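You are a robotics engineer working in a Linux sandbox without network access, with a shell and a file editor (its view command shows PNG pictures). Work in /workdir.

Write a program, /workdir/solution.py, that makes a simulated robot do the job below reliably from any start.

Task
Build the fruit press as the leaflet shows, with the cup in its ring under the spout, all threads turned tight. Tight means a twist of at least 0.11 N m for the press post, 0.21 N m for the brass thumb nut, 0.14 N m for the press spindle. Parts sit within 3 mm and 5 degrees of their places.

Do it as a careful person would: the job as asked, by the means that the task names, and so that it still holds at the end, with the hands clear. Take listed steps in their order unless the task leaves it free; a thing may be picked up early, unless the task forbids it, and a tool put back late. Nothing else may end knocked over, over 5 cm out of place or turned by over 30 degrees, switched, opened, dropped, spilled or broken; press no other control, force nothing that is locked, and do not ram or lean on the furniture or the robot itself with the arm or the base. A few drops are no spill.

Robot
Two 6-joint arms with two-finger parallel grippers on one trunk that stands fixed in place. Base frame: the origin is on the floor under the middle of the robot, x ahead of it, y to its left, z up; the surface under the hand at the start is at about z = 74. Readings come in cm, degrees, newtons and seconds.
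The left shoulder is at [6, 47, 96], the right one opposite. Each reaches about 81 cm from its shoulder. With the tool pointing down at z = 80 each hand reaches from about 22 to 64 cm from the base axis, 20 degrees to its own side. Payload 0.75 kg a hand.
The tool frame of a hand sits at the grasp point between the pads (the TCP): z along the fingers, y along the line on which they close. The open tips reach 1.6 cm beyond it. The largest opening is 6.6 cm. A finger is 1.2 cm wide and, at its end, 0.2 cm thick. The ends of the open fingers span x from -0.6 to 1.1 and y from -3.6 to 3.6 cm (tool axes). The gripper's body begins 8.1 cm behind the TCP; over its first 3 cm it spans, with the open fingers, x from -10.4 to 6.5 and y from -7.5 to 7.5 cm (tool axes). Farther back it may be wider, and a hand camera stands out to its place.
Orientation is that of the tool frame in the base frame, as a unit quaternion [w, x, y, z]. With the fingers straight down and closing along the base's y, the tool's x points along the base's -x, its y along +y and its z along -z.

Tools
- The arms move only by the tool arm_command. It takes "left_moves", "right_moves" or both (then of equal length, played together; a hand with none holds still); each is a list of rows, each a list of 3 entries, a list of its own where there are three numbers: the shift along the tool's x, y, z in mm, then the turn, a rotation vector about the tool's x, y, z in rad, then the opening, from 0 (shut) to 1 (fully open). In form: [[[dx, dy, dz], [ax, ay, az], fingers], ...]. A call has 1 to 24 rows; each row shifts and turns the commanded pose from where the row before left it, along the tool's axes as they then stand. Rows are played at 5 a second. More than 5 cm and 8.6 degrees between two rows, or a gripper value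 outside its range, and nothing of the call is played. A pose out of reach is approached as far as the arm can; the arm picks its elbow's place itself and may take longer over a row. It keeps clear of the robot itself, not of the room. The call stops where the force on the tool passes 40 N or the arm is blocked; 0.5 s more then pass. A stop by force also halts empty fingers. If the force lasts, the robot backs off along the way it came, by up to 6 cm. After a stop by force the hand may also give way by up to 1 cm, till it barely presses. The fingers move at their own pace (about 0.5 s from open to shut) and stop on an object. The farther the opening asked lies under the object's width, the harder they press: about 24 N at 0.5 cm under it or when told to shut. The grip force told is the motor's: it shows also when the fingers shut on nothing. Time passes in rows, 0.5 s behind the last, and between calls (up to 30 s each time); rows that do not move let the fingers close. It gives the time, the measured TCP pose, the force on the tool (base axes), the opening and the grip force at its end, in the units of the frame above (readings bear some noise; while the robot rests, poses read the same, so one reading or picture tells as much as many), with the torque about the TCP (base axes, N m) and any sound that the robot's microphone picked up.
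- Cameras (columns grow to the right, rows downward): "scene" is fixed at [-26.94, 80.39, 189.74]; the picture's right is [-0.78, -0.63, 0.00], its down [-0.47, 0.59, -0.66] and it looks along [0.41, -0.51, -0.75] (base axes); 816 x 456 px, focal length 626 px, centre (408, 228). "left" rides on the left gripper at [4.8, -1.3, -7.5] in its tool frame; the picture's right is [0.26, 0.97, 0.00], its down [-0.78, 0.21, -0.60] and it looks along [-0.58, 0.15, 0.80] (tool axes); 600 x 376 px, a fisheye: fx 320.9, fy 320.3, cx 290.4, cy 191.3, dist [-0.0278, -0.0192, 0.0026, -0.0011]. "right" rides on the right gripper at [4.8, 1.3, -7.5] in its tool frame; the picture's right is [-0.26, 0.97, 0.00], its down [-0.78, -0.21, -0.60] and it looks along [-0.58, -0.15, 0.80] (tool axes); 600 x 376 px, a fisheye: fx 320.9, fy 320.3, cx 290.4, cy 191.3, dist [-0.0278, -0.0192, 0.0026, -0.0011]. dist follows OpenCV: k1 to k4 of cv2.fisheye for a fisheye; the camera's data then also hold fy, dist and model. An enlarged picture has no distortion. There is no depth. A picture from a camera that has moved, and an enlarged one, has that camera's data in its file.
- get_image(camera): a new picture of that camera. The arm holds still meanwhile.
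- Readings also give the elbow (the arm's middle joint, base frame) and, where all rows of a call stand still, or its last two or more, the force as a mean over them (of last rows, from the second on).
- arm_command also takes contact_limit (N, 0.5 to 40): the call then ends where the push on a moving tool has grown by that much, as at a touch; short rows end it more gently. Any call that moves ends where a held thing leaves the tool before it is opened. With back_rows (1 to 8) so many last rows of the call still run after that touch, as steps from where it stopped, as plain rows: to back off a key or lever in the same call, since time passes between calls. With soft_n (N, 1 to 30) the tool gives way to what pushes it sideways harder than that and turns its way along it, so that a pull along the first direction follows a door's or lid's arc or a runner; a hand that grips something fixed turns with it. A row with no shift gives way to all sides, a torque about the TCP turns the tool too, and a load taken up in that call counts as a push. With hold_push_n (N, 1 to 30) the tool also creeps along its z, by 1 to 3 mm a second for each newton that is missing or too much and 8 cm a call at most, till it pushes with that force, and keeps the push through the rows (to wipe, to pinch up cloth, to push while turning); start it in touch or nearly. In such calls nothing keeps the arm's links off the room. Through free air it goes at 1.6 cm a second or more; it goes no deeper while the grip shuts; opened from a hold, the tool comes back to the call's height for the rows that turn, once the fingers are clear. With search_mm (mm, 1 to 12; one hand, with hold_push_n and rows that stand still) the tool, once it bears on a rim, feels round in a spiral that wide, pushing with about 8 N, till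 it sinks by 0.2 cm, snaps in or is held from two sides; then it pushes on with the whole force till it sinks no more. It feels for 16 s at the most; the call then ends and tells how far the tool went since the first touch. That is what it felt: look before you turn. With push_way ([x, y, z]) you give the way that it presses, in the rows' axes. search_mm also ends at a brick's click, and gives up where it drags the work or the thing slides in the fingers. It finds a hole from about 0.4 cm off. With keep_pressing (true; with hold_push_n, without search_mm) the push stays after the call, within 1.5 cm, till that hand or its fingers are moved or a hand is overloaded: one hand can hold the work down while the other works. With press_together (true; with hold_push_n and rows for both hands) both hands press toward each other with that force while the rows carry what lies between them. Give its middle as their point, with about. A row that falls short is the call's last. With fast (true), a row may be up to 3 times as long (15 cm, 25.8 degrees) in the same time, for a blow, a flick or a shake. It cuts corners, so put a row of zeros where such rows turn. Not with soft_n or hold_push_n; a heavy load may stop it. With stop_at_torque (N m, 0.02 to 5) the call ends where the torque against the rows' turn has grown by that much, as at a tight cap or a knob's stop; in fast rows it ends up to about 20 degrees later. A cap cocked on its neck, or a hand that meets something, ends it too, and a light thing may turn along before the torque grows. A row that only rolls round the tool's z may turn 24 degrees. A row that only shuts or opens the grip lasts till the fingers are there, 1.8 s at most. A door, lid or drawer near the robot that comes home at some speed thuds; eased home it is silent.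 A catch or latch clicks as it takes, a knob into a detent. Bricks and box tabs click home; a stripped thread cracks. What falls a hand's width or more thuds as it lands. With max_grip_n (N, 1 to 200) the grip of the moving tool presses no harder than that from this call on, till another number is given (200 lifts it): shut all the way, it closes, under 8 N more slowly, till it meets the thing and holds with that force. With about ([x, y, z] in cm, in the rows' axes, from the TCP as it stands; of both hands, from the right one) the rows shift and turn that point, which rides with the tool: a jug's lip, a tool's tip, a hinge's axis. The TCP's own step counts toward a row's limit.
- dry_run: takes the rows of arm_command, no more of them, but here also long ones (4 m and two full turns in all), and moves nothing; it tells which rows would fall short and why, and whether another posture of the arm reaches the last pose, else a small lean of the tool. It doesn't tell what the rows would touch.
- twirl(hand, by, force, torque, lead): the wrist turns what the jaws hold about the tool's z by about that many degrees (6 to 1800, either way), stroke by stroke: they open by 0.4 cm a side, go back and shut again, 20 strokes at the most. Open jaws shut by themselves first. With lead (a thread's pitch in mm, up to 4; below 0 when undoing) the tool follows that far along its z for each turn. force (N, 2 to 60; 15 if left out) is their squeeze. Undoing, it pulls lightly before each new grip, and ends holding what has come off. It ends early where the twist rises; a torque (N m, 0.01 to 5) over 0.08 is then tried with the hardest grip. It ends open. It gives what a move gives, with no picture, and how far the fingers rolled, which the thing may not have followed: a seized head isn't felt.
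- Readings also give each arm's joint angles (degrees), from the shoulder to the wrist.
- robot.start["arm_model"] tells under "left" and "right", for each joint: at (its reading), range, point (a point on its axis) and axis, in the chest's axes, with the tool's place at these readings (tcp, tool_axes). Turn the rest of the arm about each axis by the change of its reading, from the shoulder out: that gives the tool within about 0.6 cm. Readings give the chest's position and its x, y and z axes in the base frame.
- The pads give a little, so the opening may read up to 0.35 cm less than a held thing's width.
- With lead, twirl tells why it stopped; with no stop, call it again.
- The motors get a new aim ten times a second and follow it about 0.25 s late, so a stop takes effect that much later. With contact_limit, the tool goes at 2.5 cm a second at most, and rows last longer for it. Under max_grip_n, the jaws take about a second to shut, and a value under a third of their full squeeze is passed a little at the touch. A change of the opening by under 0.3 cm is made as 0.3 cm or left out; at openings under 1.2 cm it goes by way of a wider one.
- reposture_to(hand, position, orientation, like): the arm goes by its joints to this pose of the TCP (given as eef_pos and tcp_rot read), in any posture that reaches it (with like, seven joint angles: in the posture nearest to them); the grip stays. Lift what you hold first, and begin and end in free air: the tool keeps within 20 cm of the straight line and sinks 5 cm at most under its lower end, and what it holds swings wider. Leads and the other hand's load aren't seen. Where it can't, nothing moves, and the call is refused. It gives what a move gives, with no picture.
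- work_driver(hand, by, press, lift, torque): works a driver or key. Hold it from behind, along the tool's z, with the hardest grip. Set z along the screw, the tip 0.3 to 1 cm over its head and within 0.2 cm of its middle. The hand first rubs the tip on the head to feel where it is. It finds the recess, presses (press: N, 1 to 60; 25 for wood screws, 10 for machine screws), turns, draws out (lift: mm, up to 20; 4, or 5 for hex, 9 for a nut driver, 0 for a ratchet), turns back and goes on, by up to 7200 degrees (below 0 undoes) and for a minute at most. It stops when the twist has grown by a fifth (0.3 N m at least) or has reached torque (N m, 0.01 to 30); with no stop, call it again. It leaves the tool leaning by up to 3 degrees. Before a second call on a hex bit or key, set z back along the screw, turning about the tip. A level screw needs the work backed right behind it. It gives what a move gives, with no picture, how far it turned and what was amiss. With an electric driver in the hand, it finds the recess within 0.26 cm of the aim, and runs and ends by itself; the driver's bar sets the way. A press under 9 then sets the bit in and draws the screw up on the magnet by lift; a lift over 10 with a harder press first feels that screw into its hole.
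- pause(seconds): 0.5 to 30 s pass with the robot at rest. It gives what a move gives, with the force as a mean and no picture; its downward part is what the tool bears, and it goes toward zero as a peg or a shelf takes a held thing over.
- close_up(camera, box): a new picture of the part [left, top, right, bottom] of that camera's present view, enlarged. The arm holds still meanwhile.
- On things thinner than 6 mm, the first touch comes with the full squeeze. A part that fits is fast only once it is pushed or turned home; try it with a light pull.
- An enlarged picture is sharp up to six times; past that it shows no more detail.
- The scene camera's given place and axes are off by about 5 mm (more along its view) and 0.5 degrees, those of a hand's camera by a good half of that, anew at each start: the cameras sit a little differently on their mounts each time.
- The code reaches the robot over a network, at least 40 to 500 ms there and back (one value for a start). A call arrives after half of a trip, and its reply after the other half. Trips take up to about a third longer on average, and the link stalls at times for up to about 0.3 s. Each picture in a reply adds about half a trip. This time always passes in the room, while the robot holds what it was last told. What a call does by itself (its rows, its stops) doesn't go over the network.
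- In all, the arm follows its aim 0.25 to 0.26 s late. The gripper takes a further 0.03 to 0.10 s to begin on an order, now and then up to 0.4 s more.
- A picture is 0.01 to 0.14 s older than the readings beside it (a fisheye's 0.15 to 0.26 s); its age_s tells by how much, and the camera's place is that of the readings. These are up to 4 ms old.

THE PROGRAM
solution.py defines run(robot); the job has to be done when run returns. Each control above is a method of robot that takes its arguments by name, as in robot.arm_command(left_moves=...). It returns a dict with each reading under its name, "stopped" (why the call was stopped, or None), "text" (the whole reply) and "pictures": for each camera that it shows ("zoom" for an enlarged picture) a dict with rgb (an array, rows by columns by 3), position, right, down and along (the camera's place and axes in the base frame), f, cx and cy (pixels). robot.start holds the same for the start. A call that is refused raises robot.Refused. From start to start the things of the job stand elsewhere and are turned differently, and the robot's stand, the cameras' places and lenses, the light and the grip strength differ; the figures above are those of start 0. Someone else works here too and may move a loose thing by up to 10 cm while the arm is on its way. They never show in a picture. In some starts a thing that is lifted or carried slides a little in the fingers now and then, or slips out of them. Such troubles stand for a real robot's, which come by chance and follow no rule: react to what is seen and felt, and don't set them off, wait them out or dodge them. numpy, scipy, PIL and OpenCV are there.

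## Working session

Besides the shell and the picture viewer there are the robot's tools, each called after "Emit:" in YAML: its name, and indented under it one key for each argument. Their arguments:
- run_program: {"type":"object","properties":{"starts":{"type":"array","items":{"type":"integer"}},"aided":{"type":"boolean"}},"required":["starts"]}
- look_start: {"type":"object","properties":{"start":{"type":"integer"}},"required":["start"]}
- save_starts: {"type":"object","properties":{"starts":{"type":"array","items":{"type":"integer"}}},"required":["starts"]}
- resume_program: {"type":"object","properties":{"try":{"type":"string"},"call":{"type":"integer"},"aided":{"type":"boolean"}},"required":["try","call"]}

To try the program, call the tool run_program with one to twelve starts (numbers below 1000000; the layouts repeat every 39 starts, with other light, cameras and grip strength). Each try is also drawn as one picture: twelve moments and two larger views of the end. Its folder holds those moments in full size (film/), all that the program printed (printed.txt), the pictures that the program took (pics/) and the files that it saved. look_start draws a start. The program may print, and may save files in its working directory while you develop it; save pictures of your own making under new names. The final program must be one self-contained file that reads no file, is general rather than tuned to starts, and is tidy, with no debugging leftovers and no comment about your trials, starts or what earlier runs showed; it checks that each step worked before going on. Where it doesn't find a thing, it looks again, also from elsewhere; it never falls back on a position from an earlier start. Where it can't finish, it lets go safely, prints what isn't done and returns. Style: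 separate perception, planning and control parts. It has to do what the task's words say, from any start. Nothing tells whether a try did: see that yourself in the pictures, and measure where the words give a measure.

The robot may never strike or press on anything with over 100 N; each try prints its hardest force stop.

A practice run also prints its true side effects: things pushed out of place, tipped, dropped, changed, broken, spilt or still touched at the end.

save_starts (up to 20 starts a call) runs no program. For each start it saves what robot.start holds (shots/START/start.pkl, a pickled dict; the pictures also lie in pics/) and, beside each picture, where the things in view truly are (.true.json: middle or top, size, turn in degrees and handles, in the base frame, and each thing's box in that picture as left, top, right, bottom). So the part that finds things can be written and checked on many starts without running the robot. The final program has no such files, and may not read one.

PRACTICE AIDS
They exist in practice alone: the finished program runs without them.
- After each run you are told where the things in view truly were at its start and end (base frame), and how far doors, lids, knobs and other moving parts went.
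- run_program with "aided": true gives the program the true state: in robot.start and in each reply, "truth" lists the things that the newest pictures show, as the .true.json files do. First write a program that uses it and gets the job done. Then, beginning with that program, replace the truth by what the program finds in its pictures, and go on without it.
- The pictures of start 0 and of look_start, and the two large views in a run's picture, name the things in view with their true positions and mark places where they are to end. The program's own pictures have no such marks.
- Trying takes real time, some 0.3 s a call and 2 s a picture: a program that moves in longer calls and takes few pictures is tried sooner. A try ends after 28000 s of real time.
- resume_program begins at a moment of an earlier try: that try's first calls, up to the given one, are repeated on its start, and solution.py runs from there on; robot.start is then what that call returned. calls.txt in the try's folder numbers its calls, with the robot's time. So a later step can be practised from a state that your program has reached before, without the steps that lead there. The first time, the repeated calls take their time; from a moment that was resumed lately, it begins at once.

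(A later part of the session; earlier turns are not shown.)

```bash
cd /workdir; cat src/f_planning.py
```

```text
# ======================================================================================================================
# Planning: free paths, viewpoints and grasps
# ======================================================================================================================

TAKING_GAP, SWEEP_GAP, RELEASE_GAP, LIFT = 0.55, 0.5, 0.3, 2.8
HANDOVER_COST, RELAY_COST, AWKWARD = 3.0, 9.0, 7.0


class Stuck(Exception):
    """A step cannot be done the way it was tried."""


class Space:
    """The room that one arm has among some solids, with some openings and perhaps a load (solids in the tool's frame)."""

    OWN = Solids([PLATFORM])

    def __init__(self, chain, solids, opening=FULL_OPENING, load=()):
        self.chain, self.solids, self.body = chain, Solids(solids), body_balls(chain.hand) + [0, 0, 0, 0.2]
        self.groups = [*map(finger_balls, np.atleast_1d(opening)), self.body]
        self.groups += [balls_in(load)] if load else []

    def clearance(self, joints, enough=3.0):
        """How far the arm keeps from everything in each posture; far below zero where it cannot take the posture.

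        The robot goes by its drawing when it keeps a hand off its own platform."""
        result = np.full(len(joints), -9.0)
        able = joint_room(joints) > -3
        if able.any():
            elbow, wrist, tool = self.chain.frames(joints[able])
            links = np.concatenate([moved(frame, np.outer(np.linspace(*ends, 6), UP))
                                    for frame, ends in ((elbow, (-20, 0)), (wrist, (-25, -3)))], 1)
            sets = [(moved(tool, balls[:, :3]), balls[:, 3]) for balls in self.groups] + [(links, 3.5)]
            drawn = moved(DRAWN[self.chain.hand].tool(joints[able]), self.body[:, :3]), self.body[:, 3]
            result[able] = np.min([self.solids.clearance(*balls, enough) for balls in sets] + [self.OWN.clearance(*drawn, enough)], 0)
        return result

    def route(self, start, goal, margin=2.5, upright=None):
        """A joint path that keeps the margin, or near its ends as much of it as the ends have; or None.

        On the way an axis of the tool may have to stay about upright."""
        ends = np.array([start, goal])
        places, rooms = self.chain.tool(ends)[:, :3, 3], self.clearance(ends, margin)

        def leans(path):
            return np.zeros(len(path)) if upright is None else np.arccos((self.chain.tool(path)[:, 2, :3] @ upright).clip(-1, 1))

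        def free(path):
            away = norm(self.chain.tool(path)[:, None, :3, 3] - places, axis=2)
            needed = np.minimum((rooms - 0.15 * np.abs(rooms) - 0.1 + 0.15 * away).min(1), margin - 0.1)
            return (self.clearance(path, margin) >= needed) & (leans(path) < leans(ends).max() + 0.35)

        def leg(first, second):
            return np.linspace(first, second, 2 + int(np.abs((second - first) * [1, 1, 1, 0.4, 0.4, 0.25]).max() / 1.2))

        if free(leg(start, goal)).all():
            return leg(start, goal)
        random = np.random.default_rng(0)
        lifted = [self.chain.joints_for(shift(z=rise) @ tool @ shift(z=-back))
                  for tool in self.chain.tool(ends) for rise, back in ((4, 0), (9, 0), (0, 5), (7, 5), (15, 8))]
        blends = [start + (goal - start) * share for share in (0, 0.3, 0.7, 1)]
        raised = [q + [0, -back, -up, 0, 0, 0] for q in blends for back, up in ((12, -5), (25, -8), (40, -15), (15, 15))]
        loose = start + (goal - start) * random.random((40, 1)) + random.normal([0, -25, 5, 0, 0, 0], 18, (40, 6))
        nodes = np.vstack([lifted, raised, loose])
        if upright is not None:
            tools = self.chain.tool(np.vstack([np.linspace(start, goal, 7)[1:-1], raised, loose[:20]]))
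            nodes = np.vstack([nodes, self.chain.joints_for(np.array([righted(tool, upright) for tool in tools]))])
        nodes = nodes[joint_room(nodes) > 0]
        nodes = np.vstack([ends, nodes[free(nodes)]])
        lengths = norm((nodes[:, None] - nodes) * [1, 1, 0.8, 0.3, 0.4, 0.3], axis=2) + 6
        checked = {}
        while len(checked) < 250:
            order = shortest_way(lengths)
            if not order:
                break
            for pair in zip(order, order[1:]):
                if pair not in checked:
                    checked[pair] = free(leg(*nodes[list(pair)])).all()
                if not checked[pair]:
                    lengths[pair] = lengths[pair[::-1]] = np.inf
                    break
            else:
                return np.vstack([leg(nodes[i], nodes[j]) for i, j in zip(order, order[1:])])
        return None


def righted(tool, axis):
    """A tool pose, turned about its TCP by as little as it takes for an axis of the tool to point up."""
    across = np.cross(axis, tool[2, :3])
    return tool @ from_twist([0, 0, 0, *(across / (norm(across) + 1e-9) * math.atan2(norm(across), axis @ tool[2, :3]))])


def shortest_way(lengths):
    """The nodes on the shortest way from node 0 to node 1."""
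    costs, before = lengths[0].copy(), np.zeros(len(lengths), int)
    for _ in range(5):
        through = costs[:, None] + lengths
        before = np.where(through.min(0) < costs, through.argmin(0), before)
        costs = np.minimum(costs, through.min(0))
    order = [1] if np.isfinite(costs[1]) else []
    while order and order[0] != 0:
        order.insert(0, int(before[order[0]]))
    return order


def viewpoints(space, target, distances, margin=3.0):
    """Postures in which the hand's camera has a point in clear view beyond the fingers, and their distances."""
    swing, tilt, roll, distance = grid(np.arange(-75, 76, 25), np.arange(0, 61, 12), np.arange(-150, 151, 30), distances)
    tools = pointing((0, 0, 0), space.chain.bearing_to(target) + swing, tilt, roll)
    sight = np.array([-0.1, 0.05 * space.chain.side, 1.0])
    tools[:, :3, 3] = target - np.einsum("nij,nj->ni", tools[:, :3, :3], space.chain.mount[:3, 3] + np.outer(distance, sight))
    joints = space.chain.joints_for(tools)
    able = np.flatnonzero(joint_room(joints) > 3)
    able = able[space.clearance(joints[able], margin) >= margin]
    return joints[able], distance[able]


def side_view(space, present, points, hiders, other_eye, across, avoid=()):
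    """A posture from which a hand's camera sees some points well: from another side than another eye does, as nearly
    as may be along a line across, and not from the places to avoid."""
    target, hiders = points.mean(0), Solids(hiders)
    postures = np.vstack([present, viewpoints(space, target, (24, 32), 5.0)[0]])
    cameras = space.chain.camera(postures)
    sights, other = cameras[:, :3, 3] - target, (other_eye - target) / norm(other_eye - target)
    ways = sights / norm(sights, axis=1, keepdims=True)
    merits = 40 * norm(np.cross(ways, other), axis=1).clip(None, 0.85) + 30 * np.abs(ways @ across).clip(None, 0.65)
    merits -= 0.7 * norm(sights, axis=1) + 0.08 * np.abs(postures - present).max(1)
    for place in avoid:
        merits -= 2 * (12 - norm(cameras[:, :3, 3] - place, axis=1)).clip(0)
    ahead = moved(inv(cameras[0]), target)
    in_view = ahead[2] > 15 and abs(ahead[0]) < 0.55 * ahead[2] and -0.95 < ahead[1] / ahead[2] < -0.1
    merits[0] += 8 if in_view and space.clearance(present[None], 4.0)[0] >= 4 else -np.inf
    best = np.argsort(-merits)[:120]
    merits = merits[best] - [50 * hiders.hide(camera[:3, 3], points).mean() for camera in cameras[best]]
    note("side view", merit=merits.max(), stay=best[merits.argmax()] == 0, sight=sights[best[merits.argmax()]], across=abs(ways[best[merits.argmax()]] @ across))
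    return postures[best[merits.argmax()]] if np.isfinite(merits.max()) else None


def way_up(chain, joints, height):
    """A joint path that takes the fingers straight up, swinging them out only as far as the arm's reach asks."""
    tool, path = chain.tool(joints), [joints]
    bearing, tilt = chain.bearing_to(tool[:3, 3]), 0
    for z in np.arange(tool[2, 3] + 1, height + 1):
        for tilt in np.arange(tilt, 90, 1.0):
            swung = turn("z", bearing) @ turn("y", -tilt) @ turn("z", -bearing) @ tool
            posture = chain.joints_for(pose((*tool[:2, 3], z), swung[:3, :3]))
            if posture[2] > 35 and posture[4] < 118:
                path.append(posture)
                break


def parking(hand):
    return DRAWN[hand].joints_for(pointing((30, 41 * SIDES[hand], 118), -14 * SIDES[hand], 10))


def posture_cost(joints):
    """Grows as a joint nears an end of its range or the arm straightens; endless where no room is left to correct."""
    room = joint_room(joints)
    return np.where(room < 3, np.inf, ((13 - room).clip(0) / 6) ** 2 + ((48 - joints[..., 2]).clip(0) / 14) ** 2)


def opening_for(width, gap):
    return min(FULL_OPENING, width + 2 * gap)


def grip_costs(chain, solids, grips, frames, away, gaps):
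    """The cost of each grip on a part in each of some poses: the hand, with some gaps at its pads, comes and goes
    along its fingers, the part along a shift that leads away."""
    tools = frames @ np.array([grip.tool for grip in grips])[:, None]
    widths, costs = (np.array([grip[k] for grip in grips])[:, None] for k in (1, 2))
    postures = [chain.joints_for(tools @ shift(z=-back)) for back in (0, 2, 5)]
    ends = [postures[0], postures[2], chain.joints_for(pose(away) @ tools)]
    costs = costs + np.max([posture_cost(joints) for joints in ends], 0) + 1.2 * (1 + tools[..., 2, 2])
    costs[np.ptp(ends, axis=0).max(-1) > 60] = np.inf
    for width in np.unique(widths):
        space, clear = Space(chain, solids, [opening_for(width, gap) for gap in gaps]), np.full(costs.shape, 0.6)
        for joints in postures:
            chosen = np.isfinite(costs) & (widths == width) & (clear > 0.05)
            clear[chosen] = np.minimum(clear[chosen], space.clearance(joints[chosen], 0.6))
        costs += np.where(clear > 0.05, ((0.6 - clear) / 0.4) ** 2, np.inf)
    return costs


def other_hand(hand):
    return "left" if hand == "right" else "right"


def putting_costs(chain, solids, shape, grips, target):
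    """The cost of each grip for each seat of a target and each way round that the part fits there."""
    return np.stack([cost + np.max([grip_costs(chain, solids, grips, seat @ turn("z", -turned) @ shape.symmetries,
                                               target.way_out(seat), (0, RELEASE_GAP)) for turned in {0, target.lead_in}], 0)
                     for seat, cost in zip(target.seats, target.costs)], 1)


def meeting(giver, taker, held, shape, costs, solids):
    """Where one hand, holding a part, can give it to the other, whose grips have some costs.

    Gives the cost of that, the giver's joints and the taker's grip, or None."""
    offers = []
    in_the_way = Solids(placed(held.tool, hand_solids(held.width, 2 * RELEASE_GAP))
                        + placed(held.tool @ shift(z=-3), hand_solids(held.width + 2 * RELEASE_GAP)))
    for k in np.argsort(costs)[:min(60, np.isfinite(costs).sum())]:
        grip = shape.grips[k]
        balls, tools = np.vstack([finger_balls(opening_for(grip.width, TAKING_GAP)), body_balls(taker.hand)]), shape.symmetries @ grip.tool
        room = np.min([in_the_way.clearance(moved(tools @ shift(z=-back), balls[:, :3]), balls[:, 3], 1.5) for back in (0, 3)], 0)
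        offers += [Grip(tool, grip.width, costs[k] + 1.5 - free) for tool, free in zip(tools, room) if free > 0.3]
    offers = sorted(offers, key=lambda grip: grip.cost)[:150]
    x, y, z, swing, tilt, roll = grid((29, 37), (-9, 0, 9), (106,), (-45, -20, 0, 20, 45), (5, 20, 35, 50, 65), (-75, -45, -20, 0, 20, 45, 75))
    tools = pointing(np.c_[x, y, z], swing - 60 * giver.side, tilt, roll)
    postures = giver.joints_for(tools)
    ease = posture_cost(postures) + posture_cost(giver.joints_for(tools @ shift(z=-5)))
    postures, frames, ease = postures[ease < 2], tools[ease < 2] @ inv(held.tool), ease[ease < 2]
    if not offers:
        return None
    takes = frames @ np.array([grip.tool for grip in offers])[:, None]
    totals = np.array([grip.cost for grip in offers])[:, None] + ease + 3 * (1 - np.abs(frames[:, 2, 2]))
    totals += np.maximum(posture_cost(taker.joints_for(takes)), posture_cost(taker.joints_for(takes @ shift(z=-5))))
    for offer, place in zip(*np.unravel_index(np.argsort(totals, axis=None)[:min(40, np.isfinite(totals).sum())], totals.shape)):
        giving = Space(giver, solids, held.width, placed(inv(held.tool), shape.solids))
        taking = Space(taker, solids + giver.solids(postures[place], held.width)[:2])
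        if min(giving.clearance(postures[place][None]), taking.clearance(taker.joints_for(takes[offer, place])[None])) > 2:
            return totals[offer, place], postures[place], offers[offer]
    return None


Way = namedtuple("Way", "part frames gap cost")
Pick = namedtuple("Pick", "cost hand part variant grip gap")


def ways_to_take(part):
    """The poses, for each grip and each way round, that a part has once the fingers have shut on it: as it stands,
    tipped by them, or, if it lies on its side, slewed about the place between them."""
    shape, tools = part.shape, np.array([grip.tool for grip in part.shape.grips])[:, None]
    frames = np.tile(part.pose @ shape.symmetries, (len(tools), 1, 1, 1))
    ways = [Way(part, frames, TAKING_GAP, 0)] + [Way(part, frames @ lean, TAKING_GAP, 1) for lean in shape.leans]
    pads = moved(frames @ tools, (PAD_MIDDLE, 0, 1.0))
    for slew in (*both(10), *both(20), *both(28)) if lean_of(part.pose) > 45 else ():
        ways.append(Way(part, pose(pads) @ turn("z", slew) @ pose(-pads) @ frames, TAKING_GAP + abs(slew) / 70, abs(slew) / 7))
    return ways


def plan_pick(world, parts, target):
    """The hand, the part out of some alike and the grip with which a target is best served: straight, by way of the
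    other hand, or else by setting the part down for a new grip."""
    shape, target, picks, takes, puts = parts[0].shape, target.within(world.press), [], {}, {}
    ways, chains = [way for part in parts for way in ways_to_take(part)], world.calibration.chains
    for hand, chain in chains.items():
        takes[hand] = np.hstack([way.cost + grip_costs(chain, world.obstacles([way.part]), shape.grips, way.frames, LIFT * UP, (0, way.gap))
                                 for way in ways])
        puts[hand] = putting_costs(chain, world.obstacles(parts), shape, shape.grips, target).min((1, 2))
        puts[hand][puts[hand] > AWKWARD - 1] = np.inf

    def pick(hand, k, cost):
        way, turned = divmod(takes[hand][k].argmin(), len(shape.symmetries))
        part, frames, gap, _ = ways[way]
        return Pick(cost + takes[hand][k].min(), hand, part, inv(part.pose) @ frames[k, turned], shape.grips[k], gap)

    for hand in SIDES:
        k = (takes[hand].min(1) + puts[hand]).argmin()
        picks += [pick(hand, k, puts[hand][k]), pick(hand, takes[hand].min(1).argmin(), RELAY_COST)]
    for hand in SIDES:
        ease = takes[hand].min(1)
        for k in np.argsort(ease + np.random.default_rng(0).random(len(ease)))[:8]:
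            if ease[k] + HANDOVER_COST + puts[other_hand(hand)].min() < min(pick.cost for pick in picks):
                met = meeting(chains[hand], chains[other_hand(hand)], shape.grips[k], shape, puts[other_hand(hand)], world.obstacles(parts))
                picks += [pick(hand, k, HANDOVER_COST + met[0])] if met else []
    return min(picks, key=lambda pick: pick.cost)


def free_spots(world, part):
    """Places on the bench, or on the board's front corners, at which a part can rest clear of all else."""
    shape = part.shape
    radius = norm(moved(shape.stance, shape.corners)[:, :2], axis=1).max()
    spots = standing(*grid(np.arange(radius - 20.5, 28, 3), np.arange(-57, 58, 3), 0))
    if radius < 3.2:
        spots = np.concatenate([standing(-12, both(8.5), BOARD_TOP), spots])
    floor = np.stack(grid(np.arange(-15, 16.0), np.arange(-15, 16.0), 0.7), 1)
    floor, spots = floor[norm(floor, axis=1) < radius + 1], world.press @ spots
    return spots[Solids(world.obstacles([part])).clearance(moved(spots, floor), 0.5, 0.2) > 0.1]


def plan_rest(world, chain, part, grip, target):
    """The pose at which a hand should set its load down: close by, or where a target is then served best; or None."""
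    shape, spots, rests = part.shape, free_spots(world, part), []
    middle = chain.stand[:3, 3] * [0, 0 if target else 0.5, 0] + [32, 0, TABLE]
    ways = turn("z", np.arange(0, 360, 15))[:, None] @ shape.stance @ shape.symmetries[::len(shape.symmetries) // 2]
    for spot in spots[np.argsort(norm(spots[:, :3, 3] - middle, axis=1))[::2]]:
        frames = spot @ ways.reshape(-1, 4, 4)
        costs = grip_costs(chain, world.obstacles([part]), [grip], frames, LIFT * UP, (RELEASE_GAP,))[0]
        if costs.min() < AWKWARD:
            resting = Part(part.name, shape)
            resting.pose = frames[costs.argmin()]
            rests.append((costs.min() + (plan_pick(world, [resting], target).cost if target else 0), resting.pose))
        if len(rests) == 6:
            break
    return min(rests, key=lambda rest: rest[0], default=(0, None))[1]


class Sweep(namedtuple("Sweep", "merit hand hold tilt bearings")):
    """How a hand turns a round part: its tilt, and the bearings that it passes in one stroke, clockwise."""

    def tools(self, frames, bearings):
        return frames @ pinching((0, 0, self.hold.height), bearings, self.tilt, self.hold.depth)


def nimble(joints):
    """Whether postures are far enough from the ends of the joints' ranges and from a straight elbow or wrist."""
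    return (joint_room(joints) > 4) & (joints[..., 2] > 36) & (joints[..., 4] > 18)


def longest_run(able, joints):
    """The indices of the longest stretch of a round of postures that an arm can pass in one go."""
    runs = [[]]
    for k in np.tile(np.arange(len(able)), 2):
        if not able[k] or np.abs(joints[k] - joints[k - 1]).max() > 15:
            runs.append([])
        runs[-1] += [k] * int(able[k])
    return max(runs, key=len)


def plan_sweep(chain, solids, frames, hold):
    """The best way for an arm to turn a part that sinks from the first pose to the last."""
    space, bearings, sweeps = Space(chain, solids, opening_for(hold.width, SWEEP_GAP)), np.arange(180, -180, -5.0), []
    for tilt in range(-70, 71, 5):
        sweep = Sweep(0, chain.hand, hold, tilt, bearings)
        postures = [chain.joints_for(sweep.tools(frame, bearings)) for frame in frames]
        able = nimble(np.array(postures)).all(0)
        for joints in postures:
            able[able] = space.clearance(joints[able], 0.3) >= 0.3
        run = longest_run(able, postures[0])
        if len(run) > 4:
            span = 5 * (len(run) - 1)
            sweeps.append(sweep._replace(merit=min(span, 200) - abs(tilt), bearings=bearings[run[0]] - np.arange(0, span + 1, 5)))
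    return max(sweeps, default=None)


class Crank(namedtuple("Crank", "merit hand bearing tilt swing first span")):
    """How shut fingers push the spindle's bar round: their bearing and tilt, the share of their way round by which
    that bearing swings along, the azimuth at which a stroke begins and its span.

    The angles of a stroke count clockwise from its beginning; the bar runs some degrees ahead of the fingers."""

    RADIUS, DIP, AHEAD, HOP = 3.3, 1.2, 28, shift(z=3.5)

    @property
    def finger(self):
        """The point of the tool that is level with the bar."""
        return PAD_MIDDLE, 0, FINGER_TIP - self.DIP / math.cos(math.radians(self.tilt))

    def tools(self, foot, angles):
        """The tool's poses at some angles of a stroke, for a spindle whose foot is at a given place."""
        azimuths = self.first - np.asarray(angles)
        places = moved(standing(*foot, azimuths), (self.RADIUS, 0, BAR_HEIGHT))
        return pinching(places, self.bearing + self.swing * (azimuths - self.bearing - 180), self.tilt, FINGER_TIP - self.finger[2])

    def angle_of(self, tool, foot):
        x, y, _ = moved(tool, self.finger) - foot
        return wrapped(self.first - math.degrees(math.atan2(y, x)) - self.span / 2) + self.span / 2

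    def way_at(self, angle):
        """The direction in which fingers at an angle have to push the bar."""
        return turn("z", self.first - angle - self.AHEAD - 90)[:3, 0]

    def entry(self, chain, spindle):
        """An early angle at which the fingers can come down beside the bar of a spindle with this pose, and their room."""
        angles, space = np.arange(0, 180, 5), Space(chain, placed(spindle, SPINDLE.solids[2:]), 0)
        tools = self.tools(spindle[:3, 3], angles)
        room = np.min([space.clearance(chain.joints_for(shift(z=rise) @ tools), 0.4) for rise in (0, 1, 2)], 0)
        best = (room - angles / 200).argmax()
        return angles[best], room[best]


def plan_crank(chain, solids, top, home):
    """The best way for an arm to crank the spindle, whose foot sinks from one place to another.

    A stroke has to leave the bar so that the next one can begin behind its other end."""
    bearing, cranks = chain.bearing_to(top), []
    high, low = Space(chain, solids + placed(pose(top), SPINDLE.solids[:2]), 0), Space(chain, solids, 0)
    for tilt, swing, early, span in itertools.product(range(0, 61, 5), (0, 0.12), (75, 90, 105, 115), (215, 235)):
        crank = Crank(-tilt - 20 * swing - early / 10 - span / 5, chain.hand, bearing, tilt, swing, bearing + 180 + early, span)
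        angles = np.arange(0, span + 1, 5)
        postures = chain.joints_for(np.array([crank.tools(top, angles), crank.tools(home, angles), Crank.HOP @ crank.tools(top, angles)]))
        if nimble(postures).all() and min(high.clearance(postures[0]).min(), low.clearance(postures[1]).min()) > 0.2:
            start, room = crank.entry(chain, standing(*top, crank.first - span - crank.AHEAD + 5))
            cranks += [crank._replace(merit=crank.merit + 100 * room)] if start == 0 else []
    return max(cranks, default=None)
```

```bash
cd /workdir; cat src/g_control.py
```

```text
# ======================================================================================================================
# Control
# ======================================================================================================================

# The torque (N cm) that bends each joint by a degree: under a light load, and in a hard push.
JOINT_STIFFNESS = np.array([140, 140, 140, 17.5, 17.5, 17.5])
PUSH_STIFFNESS = np.array([120, 400, 400, 110, 200, 17.5])


def tool_reading(reply, hand):
    w, *axis = reply[hand + "_tcp_rot"]
    return from_twist([*reply[hand + "_eef_pos"], *(np.array(axis) / norm(axis) * 2 * math.atan2(norm(axis), w))])


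def joint_reading(reply, hand):
    """The joint readings, sharpened with the finer reading of the tool's pose."""
    joints = np.delete(reply[hand + "_joint angles"], 2).astype(float)
    weights = np.array([1 / 0.01] * 3 + [1 / 0.002] * 3)
    rates = DRAWN[hand].jacobian(joints) * weights[:, None]
    error = to_twist(inv(DRAWN[hand].tool(joints)) @ tool_reading(reply, hand)) * weights
    return joints + np.linalg.solve(rates.T @ rates + np.eye(6) / 0.1 ** 2, rates.T @ error)


def usual_trail(hand, joints, load=0.0):
    """By how much the joints trail their commands when falling (first row) and rising, through friction, the arm's
    weight and that of a load (N)."""
    tools = DRAWN[hand].tool(joints + np.degrees(0.001) * np.eye(7, 6, -1))
    own, outer = ((heights[1:] - heights[0]) / 0.001 for heights in ((tools @ shift(z=z))[:, 2, 3] for z in (-10, 1)))
    friction = [0.16, 0.05, 0.31, 0.18, 0.18, 0.2] + np.abs(own) * [0, 0.015, 0.005, 0.009, 0, 0]
    return own * [0, 0.0224, 0.0141, 0.052, 0.03, 0] + load * outer / JOINT_STIFFNESS + np.outer([-1, 1], friction)


def resampled(path, stations, marks):
    return np.stack([np.interp(marks, stations, angles) for angles in path.T], 1)


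class Slipped(Stuck):
    """A load has left the fingers, last seen at some pose."""

    def __init__(self, part, frame):
        super().__init__(f"the {part.name} has left the fingers")
        self.part, self.frame = part, frame


class Arm:
    """Moves one arm along joint paths.

    Friction makes each joint trail its command, so the command leads it by what it has trailed in that direction."""

    JUMP = np.array([0.13, 0.2, 0.25, 0.45, 0.33, 0.4])
    ROW_GRAIN = np.array([0.01] * 3 + [0.0001] * 3)

    def __init__(self, robot, chain, arms):
        self.robot, self.chain, self.hand, self.arms = robot, chain, chain.hand, arms
        self.extra_trail, self.rising = np.zeros((2, 6)), np.zeros(6, int)
        self.opening = self.sent_opening = FULL_OPENING
        self.load = self.in_tool = self.load_width = self.stopped = None
        self.in_step, self.bias = False, np.eye(4)
        self.read(robot.start)
        self.sent = tool_reading(robot.start, self.hand)

    def read(self, reply):
        self.joints, self.width = joint_reading(reply, self.hand), reply[self.hand + "_gripper_width"]
        self.force, self.torque = (np.array(reply[self.hand + key]) for key in ("_wrist_force", "_ft_torque"))

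    def _take(self, reply):
        """Takes in the readings of both arms, since one that rests still creeps and may lose its load."""
        self.stopped = reply.get("stopped")
        for arm in self.arms.values():
            arm.read(reply)
        for arm in self.arms.values():
            if arm.load and arm.width < arm.load_width - 0.6:
                slipped, arm.load = Slipped(arm.load, arm.load_pose), None
                raise slipped

    @property
    def tool(self):
        return self.chain.tool(self.joints)

    @property
    def eye(self):
        return self.chain.camera(self.joints)[:3, 3]

    @property
    def solids(self):
        return self.chain.solids(self.joints, self.width)

    @property
    def load_pose(self):
        return self.tool @ self.in_tool

    @property
    def grip(self):
        return Grip(inv(self.in_tool), self.load_width, 0)

    @property
    def load_solids(self):
        return placed(self.load_pose, self.load.shape.solids) if self.load else []

    def _trail(self, joints):
        return usual_trail(self.hand, joints, self.load.shape.weight if self.load else 0) + self.extra_trail

    def get_in_step(self):
        """Rows are steps from the robot's commanded pose, which is only known after it was given in full."""
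        command = self.joints + self._trail(self.joints).mean(0)
        tool = DRAWN[self.hand].tool(command)
        try:
            reply = self.robot.reposture_to(hand=self.hand, position=tool[:3, 3].tolist(), orientation=quaternion_of(tool),
                                            like=np.insert(command, 2, 0).tolist())
        except self.robot.Refused:
            return
        self.sent, self.in_step = tool, True
        self._take(reply)

    def _play(self, commands, **options):
        """Sends commanded joint angles as rows, after one that waits for the fingers if their opening is new."""
        sent, rows = self.sent, []
        for tool in [sent] * (self.opening != self.sent_opening) + list(DRAWN[self.hand].tool(commands)):
            far, turned = gap_between(sent, tool)
            for pieces in range(1 + int(max(far / 4.9, turned / 8.5)), 0, -1):
                step = np.round(to_twist(inv(sent) @ tool) / pieces / self.ROW_GRAIN) * self.ROW_GRAIN
                sent = sent @ from_twist(step)
                rows.append(([(10 * step[:3]).tolist(), step[3:].tolist(), min(1.0, self.opening / FULL_OPENING)], sent))
        for first in range(0, len(rows), 24):
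            moves, ends = zip(*rows[first:first + 24])
            reply = self.robot.arm_command(**{self.hand + "_moves": list(moves)}, **options)
            self.sent, self.sent_opening = ends[-1], self.opening
            fell_short = "out of reach" in reply["text"]
            if reply.get("stopped") or fell_short:
                self.sent, self.in_step = tool_reading(reply, self.hand), False
            self._take(reply)
            if self.stopped:
                return
            if fell_short:
                note("fell short")
                self.get_in_step()
                return

    @property
    def _command(self):
        command = DRAWN[self.hand].joints_for(self.sent)
        return self.joints if np.isnan(command).any() else self.joints + wrapped(command - self.joints)

    def _commands(self, postures):
        """The commands that bring the joints to each posture in turn."""
        commands, reached = [self._command], self.joints.copy()
        for goal in postures:
            going = np.abs(goal - reached) > 0.15 * self.JUMP
            self.rising[going], reached[going] = (goal > reached)[going], goal[going]
            commands.append(np.where(going, reached + self._trail(reached)[self.rising, range(6)], commands[-1]))
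        return np.array(commands[1:])

    def _learn(self, before):
        """Takes note of how far the joints trail after a move through free air."""
        surprise = self._command - self.joints - self._trail(self.joints)[self.rising, range(6)]
        slid = (2 * self.rising - 1) * (self.joints - before) > 0.8 * self.JUMP
        self.extra_trail[self.rising, range(6)] += 0.1 * surprise.clip(-1, 1) * slid

    def follow(self, path, pace=1.0, free=True, **options):
        """Runs along a joint path, starting and ending gently. Tells whether it got to the end."""
        pieces = 1 + int(np.abs(np.diff(path, axis=0)).max() / 6)
        path = resampled(path, np.arange(len(path)), np.linspace(0, len(path) - 1, (len(path) - 1) * pieces + 1))
        far, turned = gap_between(*(self.chain.tool(part) for part in (path[:-1], path[1:])))
        run = np.r_[0, np.cumsum(np.max([far / 3.2, turned / 6.2, np.abs(np.diff(path, axis=0)).max(1) / 9], 0))] / pace
        legs = max(1, math.ceil(run[-1] / 19))
        ramp = np.ones(1)
        while ramp.sum() < run[-1] / legs:
            ramp = np.minimum(1, 0.3 * np.minimum(np.arange(len(ramp) + 1), np.arange(len(ramp), -1, -1)) + 0.3)
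        for leg in range(legs):
            marks = (leg + np.cumsum(ramp) / ramp.sum()) * run[-1] / legs
            before = self.joints
            self._play(self._commands(resampled(path, run, marks)), **options)
            if self.stopped:
                return False
            if free and self.in_step:
                self._learn(before)
        return True

    def _postures(self, tools):
        postures = self.chain.joints_for(tools)
        if not joint_room(postures).min() > -4 or np.abs(np.diff([self.joints, *postures], axis=0)).max() > 90:
            raise Stuck(f"the way is out of the {self.hand} arm's reach")
        return postures

    def trace(self, tools, pace=0.4, free=True, **options):
        """Takes the tool through a series of poses."""
        return self.follow(np.vstack([self.joints, self._postures(tools)]), pace, free, **options)

    def line(self, goal, pace=0.4, free=True, **options):
        far, turned = gap_between(self.tool, goal)
        return self.trace(between(self.tool, goal, np.linspace(0, 1, 2 + int(far + turned / 3))[1:]), pace, free, **options)

    def venture(self, tools, pace, free=True):
        """Takes the tool through a series of poses, as far as the joints allow."""
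        path = np.vstack([self.joints, self.chain.joints_for(tools)])
        able = (joint_room(path) > min(0, joint_room(self.joints) - 0.5)) & (np.abs(path - self.joints).max(1) < 120)
        able = np.minimum.accumulate(able)
        if able.sum() > 1:
            self.follow(path[able], pace, free)

    def withdraw(self, distance, pace):
        """Draws the hand back along its fingers."""
        self.venture(self.tool @ shift(z=-np.linspace(0, distance, 11)[1:]), pace)

    def approach(self, goal, back, points, within, tries=6, loose=(0, 0, 0), sunk=np.inf):
        """Slides the tool to a goal from a shift back, till points that ride with it land within some distance of
        their places, not counting a loose direction, or have sunk so far against it. Tells how far off they are.

        A sticking joint cannot creep, so each correction takes a new run-up."""
        loose, aim = np.array(loose, float), goal
        for attempt in range(tries):
            shares = [1, 1, 0.65, 0.3, 0] if attempt else [1, 0.65, 0.3, 0]
            self._play(self._commands(self._postures(pose(np.outer(shares, back)) @ aim)))
            short = loose @ (self.tool - goal)[:3, 3]
            landed = pose(-short * loose) @ self.tool
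            misses = moved(landed, points) - moved(goal, points)
            off = norm(misses - np.outer(misses @ loose, loose), axis=1).max()
            note("approach", attempt, off=off, miss=(moved(self.tool, points) - moved(goal, points)).mean(0), force=self.force)
            if off < within or -short > sunk or self.stopped or attempt == tries - 1:
                break
            aim = aim @ from_twist(0.55 * to_twist(inv(landed) @ goal))
        self.bias = inv(goal) @ aim
        return off

    def relax(self):
        """Takes the push off whatever the tool leans on, leaving the joints where they are."""
        self._play((self.joints + self._trail(self.joints).mean(0))[None])

    def push(self, point, force, posture):
        """From a posture, leans on something with a point of the tool, with about some force, by bending the soft joints."""
        places = moved(self.chain.tool(posture + np.degrees(0.001) * np.eye(7, 6, -1)), point)
        torques, trail = (places[1:] - places[0]) @ force / 0.001, self._trail(posture)
        command = posture + trail.mean(0) + np.ptp(trail, axis=0) / 2 * np.tanh(torques / JOINT_STIFFNESS / 0.3)
        self._play(np.linspace(self._command, command + torques / PUSH_STIFFNESS, 5)[1:])

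    def open_to(self, opening, **options):
        self.opening, self.sent_opening = opening, None
        self._play(np.zeros((0, 6)), **options)
```

```bash
cd /workdir; sed -n 1,300p src/h_job.py
```

```text
# ======================================================================================================================
# The job
# ======================================================================================================================

SHORT_STROKE, FIRM_TWIST, CRANK_PUSH, ARM_FRICTION = 35, 0.24, 8.0, 10.0

# Rounds of the first look: where, from the press, each hand's camera looks on its own side, and where the scene's.
SURVEYS = [(((-12, 10), (14, 12), (14, 38), (-8, 46), (-6, 28)), ((28, -25),)),
           (((-14, 22), (4, 18), (22, 26), (6, 52), (-14, 56)), ((0, -42), (0, -10), (0, 22), (0, 50), (28, 10)))]


class Job:
    def __init__(self, robot):
        start = robot.start
        self.robot = robot
        self.calibration = Calibration({hand: inv(tool_reading(start, hand)) @ Picture(start["pictures"][hand]).stated for hand in SIDES})
        self.arms = {}
        self.arms.update({hand: Arm(robot, chain, self.arms) for hand, chain in self.calibration.chains.items()})
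        self.world = World(self.calibration)
        self.eyes = Eyes(robot, self.world, self.arms)

    def other(self, arm):
        return self.arms[other_hand(arm.hand)]

    def space(self, arm, opening=None, without=()):
        """The room that an arm has as things stand."""
        other, load = self.other(arm), arm.load and placed(arm.in_tool, arm.load.shape.solids)
        solids = self.world.obstacles(without) + other.solids + other.load_solids
        return Space(arm.chain, solids, max(arm.width, arm.opening) if opening is None else opening, load)

    def make_room(self, arm, postures):
        """Parks the other arm if it is in the way of some postures."""
        other = self.other(arm)
        if not other.load and Space(arm.chain, other.solids).clearance(postures).min() < 3:
            self.park(other)

    def route(self, arm, joints, margin):
        """A free way to a posture, if possible one that keeps the load upright; or None."""
        space = self.space(arm)
        path = space.route(arm.joints, joints, margin, arm.in_tool[:3, 2]) if arm.load else None
        return space.route(arm.joints, joints, margin) if path is None else path

    def go(self, arm, joints, margin=2.5):
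        """Takes an arm to a posture on a free way."""
        if np.isnan(joints).any():
            raise Stuck(f"the place is out of the {arm.hand} arm's reach")
        if np.abs(joints - arm.joints).max() < 0.01:
            return
        if not arm.in_step:
            arm.get_in_step()
        self.make_room(arm, joints[None])
        path = self.route(arm, joints, margin)
        if path is None and np.abs(joints - parking(arm.hand)).max() > 5:
            self.park(self.other(arm))
            path = self.route(arm, joints, margin)
        if path is None:
            raise Stuck(f"no free way for the {arm.hand} arm")
        if not arm.follow(path, 0.8 if arm.load else 1.0):
            raise Stuck(f"the {arm.hand} arm was stopped on its way")

    def park(self, arm):
        if np.abs(arm.joints - parking(arm.hand)).max() > 5:
            self.go(arm, parking(arm.hand))
            arm.get_in_step()

    def wake(self):
        """Brings both hands over the bench; one that starts by the wall or beyond it first climbs clear of it."""
        sure = self.eyes.overview(self.robot.start)
        for arm in self.arms.values():
            aside = arm.tool[1, 3] - self.world.press[1, 3]
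            if aside > 45:
                if aside < 72 and arm.tool[2, 3] < WALL_TOP - 2:
                    arm.follow(np.linspace(arm.joints, arm.joints + [20, 0, 0, 0, 0, 0], 9), 0.5)
                arm.follow(way_up(arm.chain, arm.joints, WALL_TOP + 9), 0.5)
                arm.follow(np.linspace(arm.joints, np.where([1, 0, 0, 0, 0, 1], parking(arm.hand), arm.joints), 30))
            arm.follow(np.linspace(arm.joints, parking(arm.hand), 30))
            arm.get_in_step()
        if not sure:
            self.eyes.overview(self.robot.get_image(camera="scene"))

    def calibrate(self, arm):
        """Looks at the press from postures that differ as much as they can."""
        hand, calibration = arm.hand, self.calibration
        tried = [arm.joints]
        while len(tried) < 15:
            count = sum(sighting.hand == hand for sighting in calibration.sightings)
            if count >= 7:
                return
            margin = 5.0 if count < 2 else 3.0
            postures, far = viewpoints(self.space(arm), moved(calibration.press, (-2, 0, 5)), (26, 32, 40), margin)
            novelty = norm((postures[:, None] - tried) * [2, 1.5, 1, 0.7, 1, 0.5], axis=2).min(1)
            downward = -arm.chain.tool(postures)[:, 2, 2]
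            merit = np.minimum(novelty, 40 + 30 * count) - far - 0.12 * np.abs(postures - arm.joints).max(1)
            tried.append(postures[(merit + 100 * downward / (1 + count)).argmax()])
            self.go(arm, tried[-1], margin)
            self.eyes.sight_press(hand)
        raise Stuck(f"the {hand} camera does not find the press")

    def look_at(self, arm, target, distances, avoid=()):
        """Moves a camera to look down at a point, if it can from a place that differs from those to avoid."""
        postures, far = viewpoints(self.space(arm), target, distances)
        if len(postures):
            tools = arm.chain.tool(postures)
            merit = -150 * tools[:, 2, 2] - far - 0.15 * np.abs(postures - arm.joints).max(1)
            for place in avoid:
                merit -= 6 * (15 - norm((tools @ arm.chain.mount)[:, :3, 3] - place, axis=1)).clip(0)
            self.go(arm, postures[merit.argmax()])
        return len(postures) > 0

    def survey(self):
        """Calibrates both arms and finds all parts; for those that do not show at once, it looks from other places."""
        world, pictures = self.world, []
        for arm in self.arms.values():
            self.calibrate(arm)
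            self.park(arm)
        self.eyes.align_scene()
        for spots, overlooked in SURVEYS:
            for arm in self.arms.values():
                for x, y in spots:
                    if self.look_at(arm, moved(world.press, (x, y * SIDES[arm.hand], 2)), (40, 46)):
                        pictures.append(self.eyes.scan(arm.hand))
                self.park(arm)
            pictures += [self.eyes.overlook(moved(world.press, (x, y, 0)), 20) for x, y in overlooked]
            for part in world.loose:
                if part.pose is None:
                    world.put(part, self.eyes.search(part, pictures))
            unseen = [part for part in world.loose if part.pose is None and part is not world.leaflet]
            self.pictures = pictures
            if not unseen:
                world.surveyed = True
                return
        raise Stuck(f"the {unseen[0].name} is not found")

    def lost(self, part, sign):
        """Takes note that a part is not where it was thought to be, and gives the trouble to raise."""
        self.world.lose(part, part.pose)
        return Stuck(f"the {part.name} has to be found again: {sign}")

    def find(self, part, target):
        """Looks for a missing part from several places: first about where it was last seen, then all over the bench."""
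        world, near, pictures = self.world, moved(part.last_seen, part.shape.middle), []
        guesses = [frame for frame in (part.last_seen, part.taken_at, world.press @ target.seats[0], world.press @ target.home)
                   if frame is not None and norm(frame[:2, 3] - near[:2]) < 8]
        all_over = [moved(world.press, (x, y * side, 0)) for side in (1, -1) for x, y in SURVEYS[0][0]]
        for spots, about in (([near] * 2, near), ([near], near), (all_over, None)):
            for x, y, _ in spots:
                spot = np.array([x, y, TABLE + 2])
                arm = min(self.arms.values(), key=lambda arm: norm(arm.chain.stand[:3, 3] - spot))
                if self.look_at(arm, spot, (36, 42), [picture.camera[:3, 3] for picture in pictures]):
                    pictures.append(self.eyes.scan(arm.hand))
            seen = self.eyes.search(part, pictures, about, guesses) if pictures else None
            if seen is not None:
                part.last_seen = None
                world.settle(part, seen, target)
                return
        raise Stuck(f"the {part.name} is not found")

    def study(self, part):
        """Measures from two places close by how a part lies on its side, as it may lean on something."""
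        middle, pictures = moved(part.pose, part.shape.middle), []
        arm = min(self.arms.values(), key=lambda arm: norm(arm.chain.stand[:3, 3] - middle))
        for _ in range(2):
            if self.look_at(arm, middle, (17, 20, 24), [picture.camera[:3, 3] for picture in pictures]):
                pictures.append(self.eyes.photograph(arm.hand, moved(part.pose, part.shape.corners), 0.1, [part]))
        for shifts, degrees in ((0.7, 7), (0.3, 4)):
            seen = self.eyes.measure(part, pictures, part.pose, [spread_about(part.pose, pose(middle), shifts, degrees)])
            if seen is None:
                raise self.lost(part, "it no longer lies where it did")
            part.pose = seen

    def close_on(self, arm, part, frame, grip):
        """From a little way back, shuts the fingers on a part that has some pose. Tells whether they hold it."""
        goal = frame @ grip.tool
        arm.line(goal @ shift(z=-1.8), 0.5)
        arm.approach(goal, -1.2 * goal[:3, 2], [(PAD_MIDDLE, 0, 1.0)], 0.2, 4)
        if arm.stopped:
            return False
        error = to_twist(inv(goal) @ arm.tool)
        arm.open_to(0)
        note("closed", part.name, width=arm.width, wanted=grip.width, error=error * [1, 1, 1, 57, 57, 57], grip=self.robot.last[arm.hand + "_gripper_force"])
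        if not -0.45 < arm.width - grip.width < 0.25:
            return False
        arm.load, arm.load_width, arm.in_tool = part, arm.width, inv(grip.tool @ from_twist(error * [1, 0, 1, 0, 1, 0]))
        return True

    def let_go(self, arm):
        arm.load = None
        if not arm.opening:
            arm.open_to(opening_for(arm.width + 0.1, RELEASE_GAP))
        arm.withdraw(2, 0.25)
        arm.withdraw(3, 0.5)

    def lift(self, arm, way):
        """Lifts a load out of its seat. Tells whether it came; one that binds is eased and then pulled straight up."""
        start = arm.tool
        for attempt in range(3):
            if attempt:
                arm.relax()
                arm.push((PAD_MIDDLE, 0, 1.0), (2 + 3 * attempt) * UP, arm.joints)
            arm.line(pose(way) @ start, 0.3, free=False)
            note("lifted", rise=(arm.tool - start)[:3, 3], force=arm.force)
            if (arm.tool - start)[2, 3] > way[2] - 1.2:
                return True
        arm.line(start, 0.3, free=False)
        return False

    def pick_up(self, parts, target):
        """Takes one of some like parts. Gives the arm that holds it."""
        world = self.world
        if lean_of(parts[0].pose) > 20:
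            self.study(parts[0])
        cost, hand, part, variant, grip, gap = plan_pick(world, parts, target)
        if not np.isfinite(cost):
            raise Stuck(f"no hand can grip the {part.name}")
        note("pick", part.name, hand, cost=cost, gap=gap, width=grip.width, at=moved(grip.tool, (PAD_MIDDLE, 0, 1)), tilt=180 - lean_of(part.pose @ variant @ grip.tool))
        arm = self.arms[hand]
        arm.opening = opening_for(grip.width, gap)
        self.go(arm, arm.chain.joints_for(part.pose @ variant @ grip.tool @ shift(z=-5)))
        if not self.eyes.locate(hand, part):
            raise self.lost(part, "it is no longer where it was")
        if not self.close_on(arm, part, part.pose @ variant, grip):
            raise self.lost(part, "the fingers missed it")
        part.taken_at, in_press = part.pose, inv(world.press) @ part.pose
        world.take_out(part, None)
        by_seat = norm((in_press - target.seats[0])[:3, 3]) < 2.5
        if not self.lift(arm, world.press[:3, :3] @ target.way_out(in_press) if by_seat else LIFT * UP):
            part.pose = arm.load_pose
            self.let_go(arm)
            raise Stuck(f"the {part.name} binds in its seat")
        return arm

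    def hand_over(self, giver, target):
        """Passes a load to the other hand. Tells whether there is a way to do that."""
        taker, part, world = self.other(giver), giver.load, self.world
        costs = putting_costs(taker.chain, world.obstacles(), part.shape, part.shape.grips, target.within(world.press)).min((1, 2))
        met = meeting(giver.chain, taker.chain, giver.grip, part.shape, np.where(costs < AWKWARD - 1, costs, np.inf), world.obstacles())
        if not met:
            return False
        _, posture, grip = met
        note("hand over", part.name, cost=met[0], at=moved(grip.tool, (PAD_MIDDLE, 0, 1)))
        self.go(giver, posture)
        self.eyes.measure_load(giver, [self.eyes.photograph(giver.hand, moved(giver.load_pose, part.shape.corners))])
        taker.opening = opening_for(grip.width, TAKING_GAP)
        self.go(taker, taker.chain.joints_for(giver.load_pose @ grip.tool @ shift(z=-5)))
        seen = self.eyes.locate_load(taker, giver)
        if seen is None or not self.close_on(taker, part, seen, grip):
            raise Stuck(f"the {taker.hand} hand does not get hold of the {part.name}")
        self.let_go(giver)
        self.park(giver)
        return True

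    def set_down(self, arm, target=None):
        """Puts a load on a free spot, from where a target can be served if one is given."""
        part = arm.load
        spot = plan_rest(self.world, arm.chain, part, arm.grip, target)
        if spot is None:
            raise Stuck(f"there is no place to set the {part.name} down")
        note("set down", part.name, at=(inv(self.world.press) @ spot)[:3, 3])
        self.go(arm, arm.chain.joints_for(shift(z=LIFT) @ spot @ inv(arm.in_tool)))
        arm.line(shift(z=-0.4) @ spot @ inv(arm.in_tool), 0.25, free=False)
        arm.relax()
        part.pose = pose((*arm.load_pose[:2, 3], spot[2, 3]), spot[:3, :3])
        self.let_go(arm)

    def choose_seat(self, arm, target):
        """The seat at which a hand can best let go of its load, turning the load's frame to suit; or None."""
        shape, world = arm.load.shape, self.world
        costs = putting_costs(arm.chain, world.obstacles(), shape, [arm.grip], target.within(world.press))[0]
        seat, way = np.unravel_index(costs.argmin(), costs.shape)
        note("seat", target.name, cost=costs.min(), seat=seat)
        if costs.min() > AWKWARD:
            return None
        arm.in_tool = arm.in_tool @ inv(shape.symmetries[way])
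        return target.seats[seat]

    def attend(self, arm, joints, frame, shape, avoid=()):
        """Before a hand goes to a posture, brings the other one's camera to watch a part that will then have a pose."""
        other, world = self.other(arm), self.world
        coming = arm.chain.solids(joints, arm.width)
        points = moved(frame, shape.corners + (shape.middle - shape.corners) * [0, 0, 0.1])
        points = np.vstack([points, *[points[points[:, 2] < points[:, 2].mean()]] * 2])
        space = Space(other.chain, world.obstacles() + arm.solids + arm.load_solids + coming + placed(frame, shape.solids))
        posture = side_view(space, other.joints, points, world.part_solids() + coming, arm.chain.camera(joints)[:3, 3],
                            arm.chain.tool(joints)[:3, 1], avoid)
        if posture is not None:
            self.go(other, posture)

    def look_at_seat(self, shape, *frames):
        points = np.vstack([moved(frame, shape.corners) for frame in frames])
        return [self.eyes.at_press(hand, points) for hand in SIDES]

    def aim(self, arm, target, seat, avoid):
        """Brings a load to hover by its seat and measures it from two sides. Tells whether it hangs about as thought."""
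        shape, press, thought = arm.load.shape, self.world.press, arm.in_tool
        hover = press @ pose(target.way_out(seat)) @ seat
        posture = arm.chain.joints_for(hover @ inv(thought))
        self.attend(arm, posture, hover, shape, avoid)
        self.go(arm, posture)
        seen = self.eyes.measure_load(arm, self.look_at_seat(shape, arm.load_pose, press @ seat))
        return seen and gap_between(thought, arm.in_tool)[1] < 7
```

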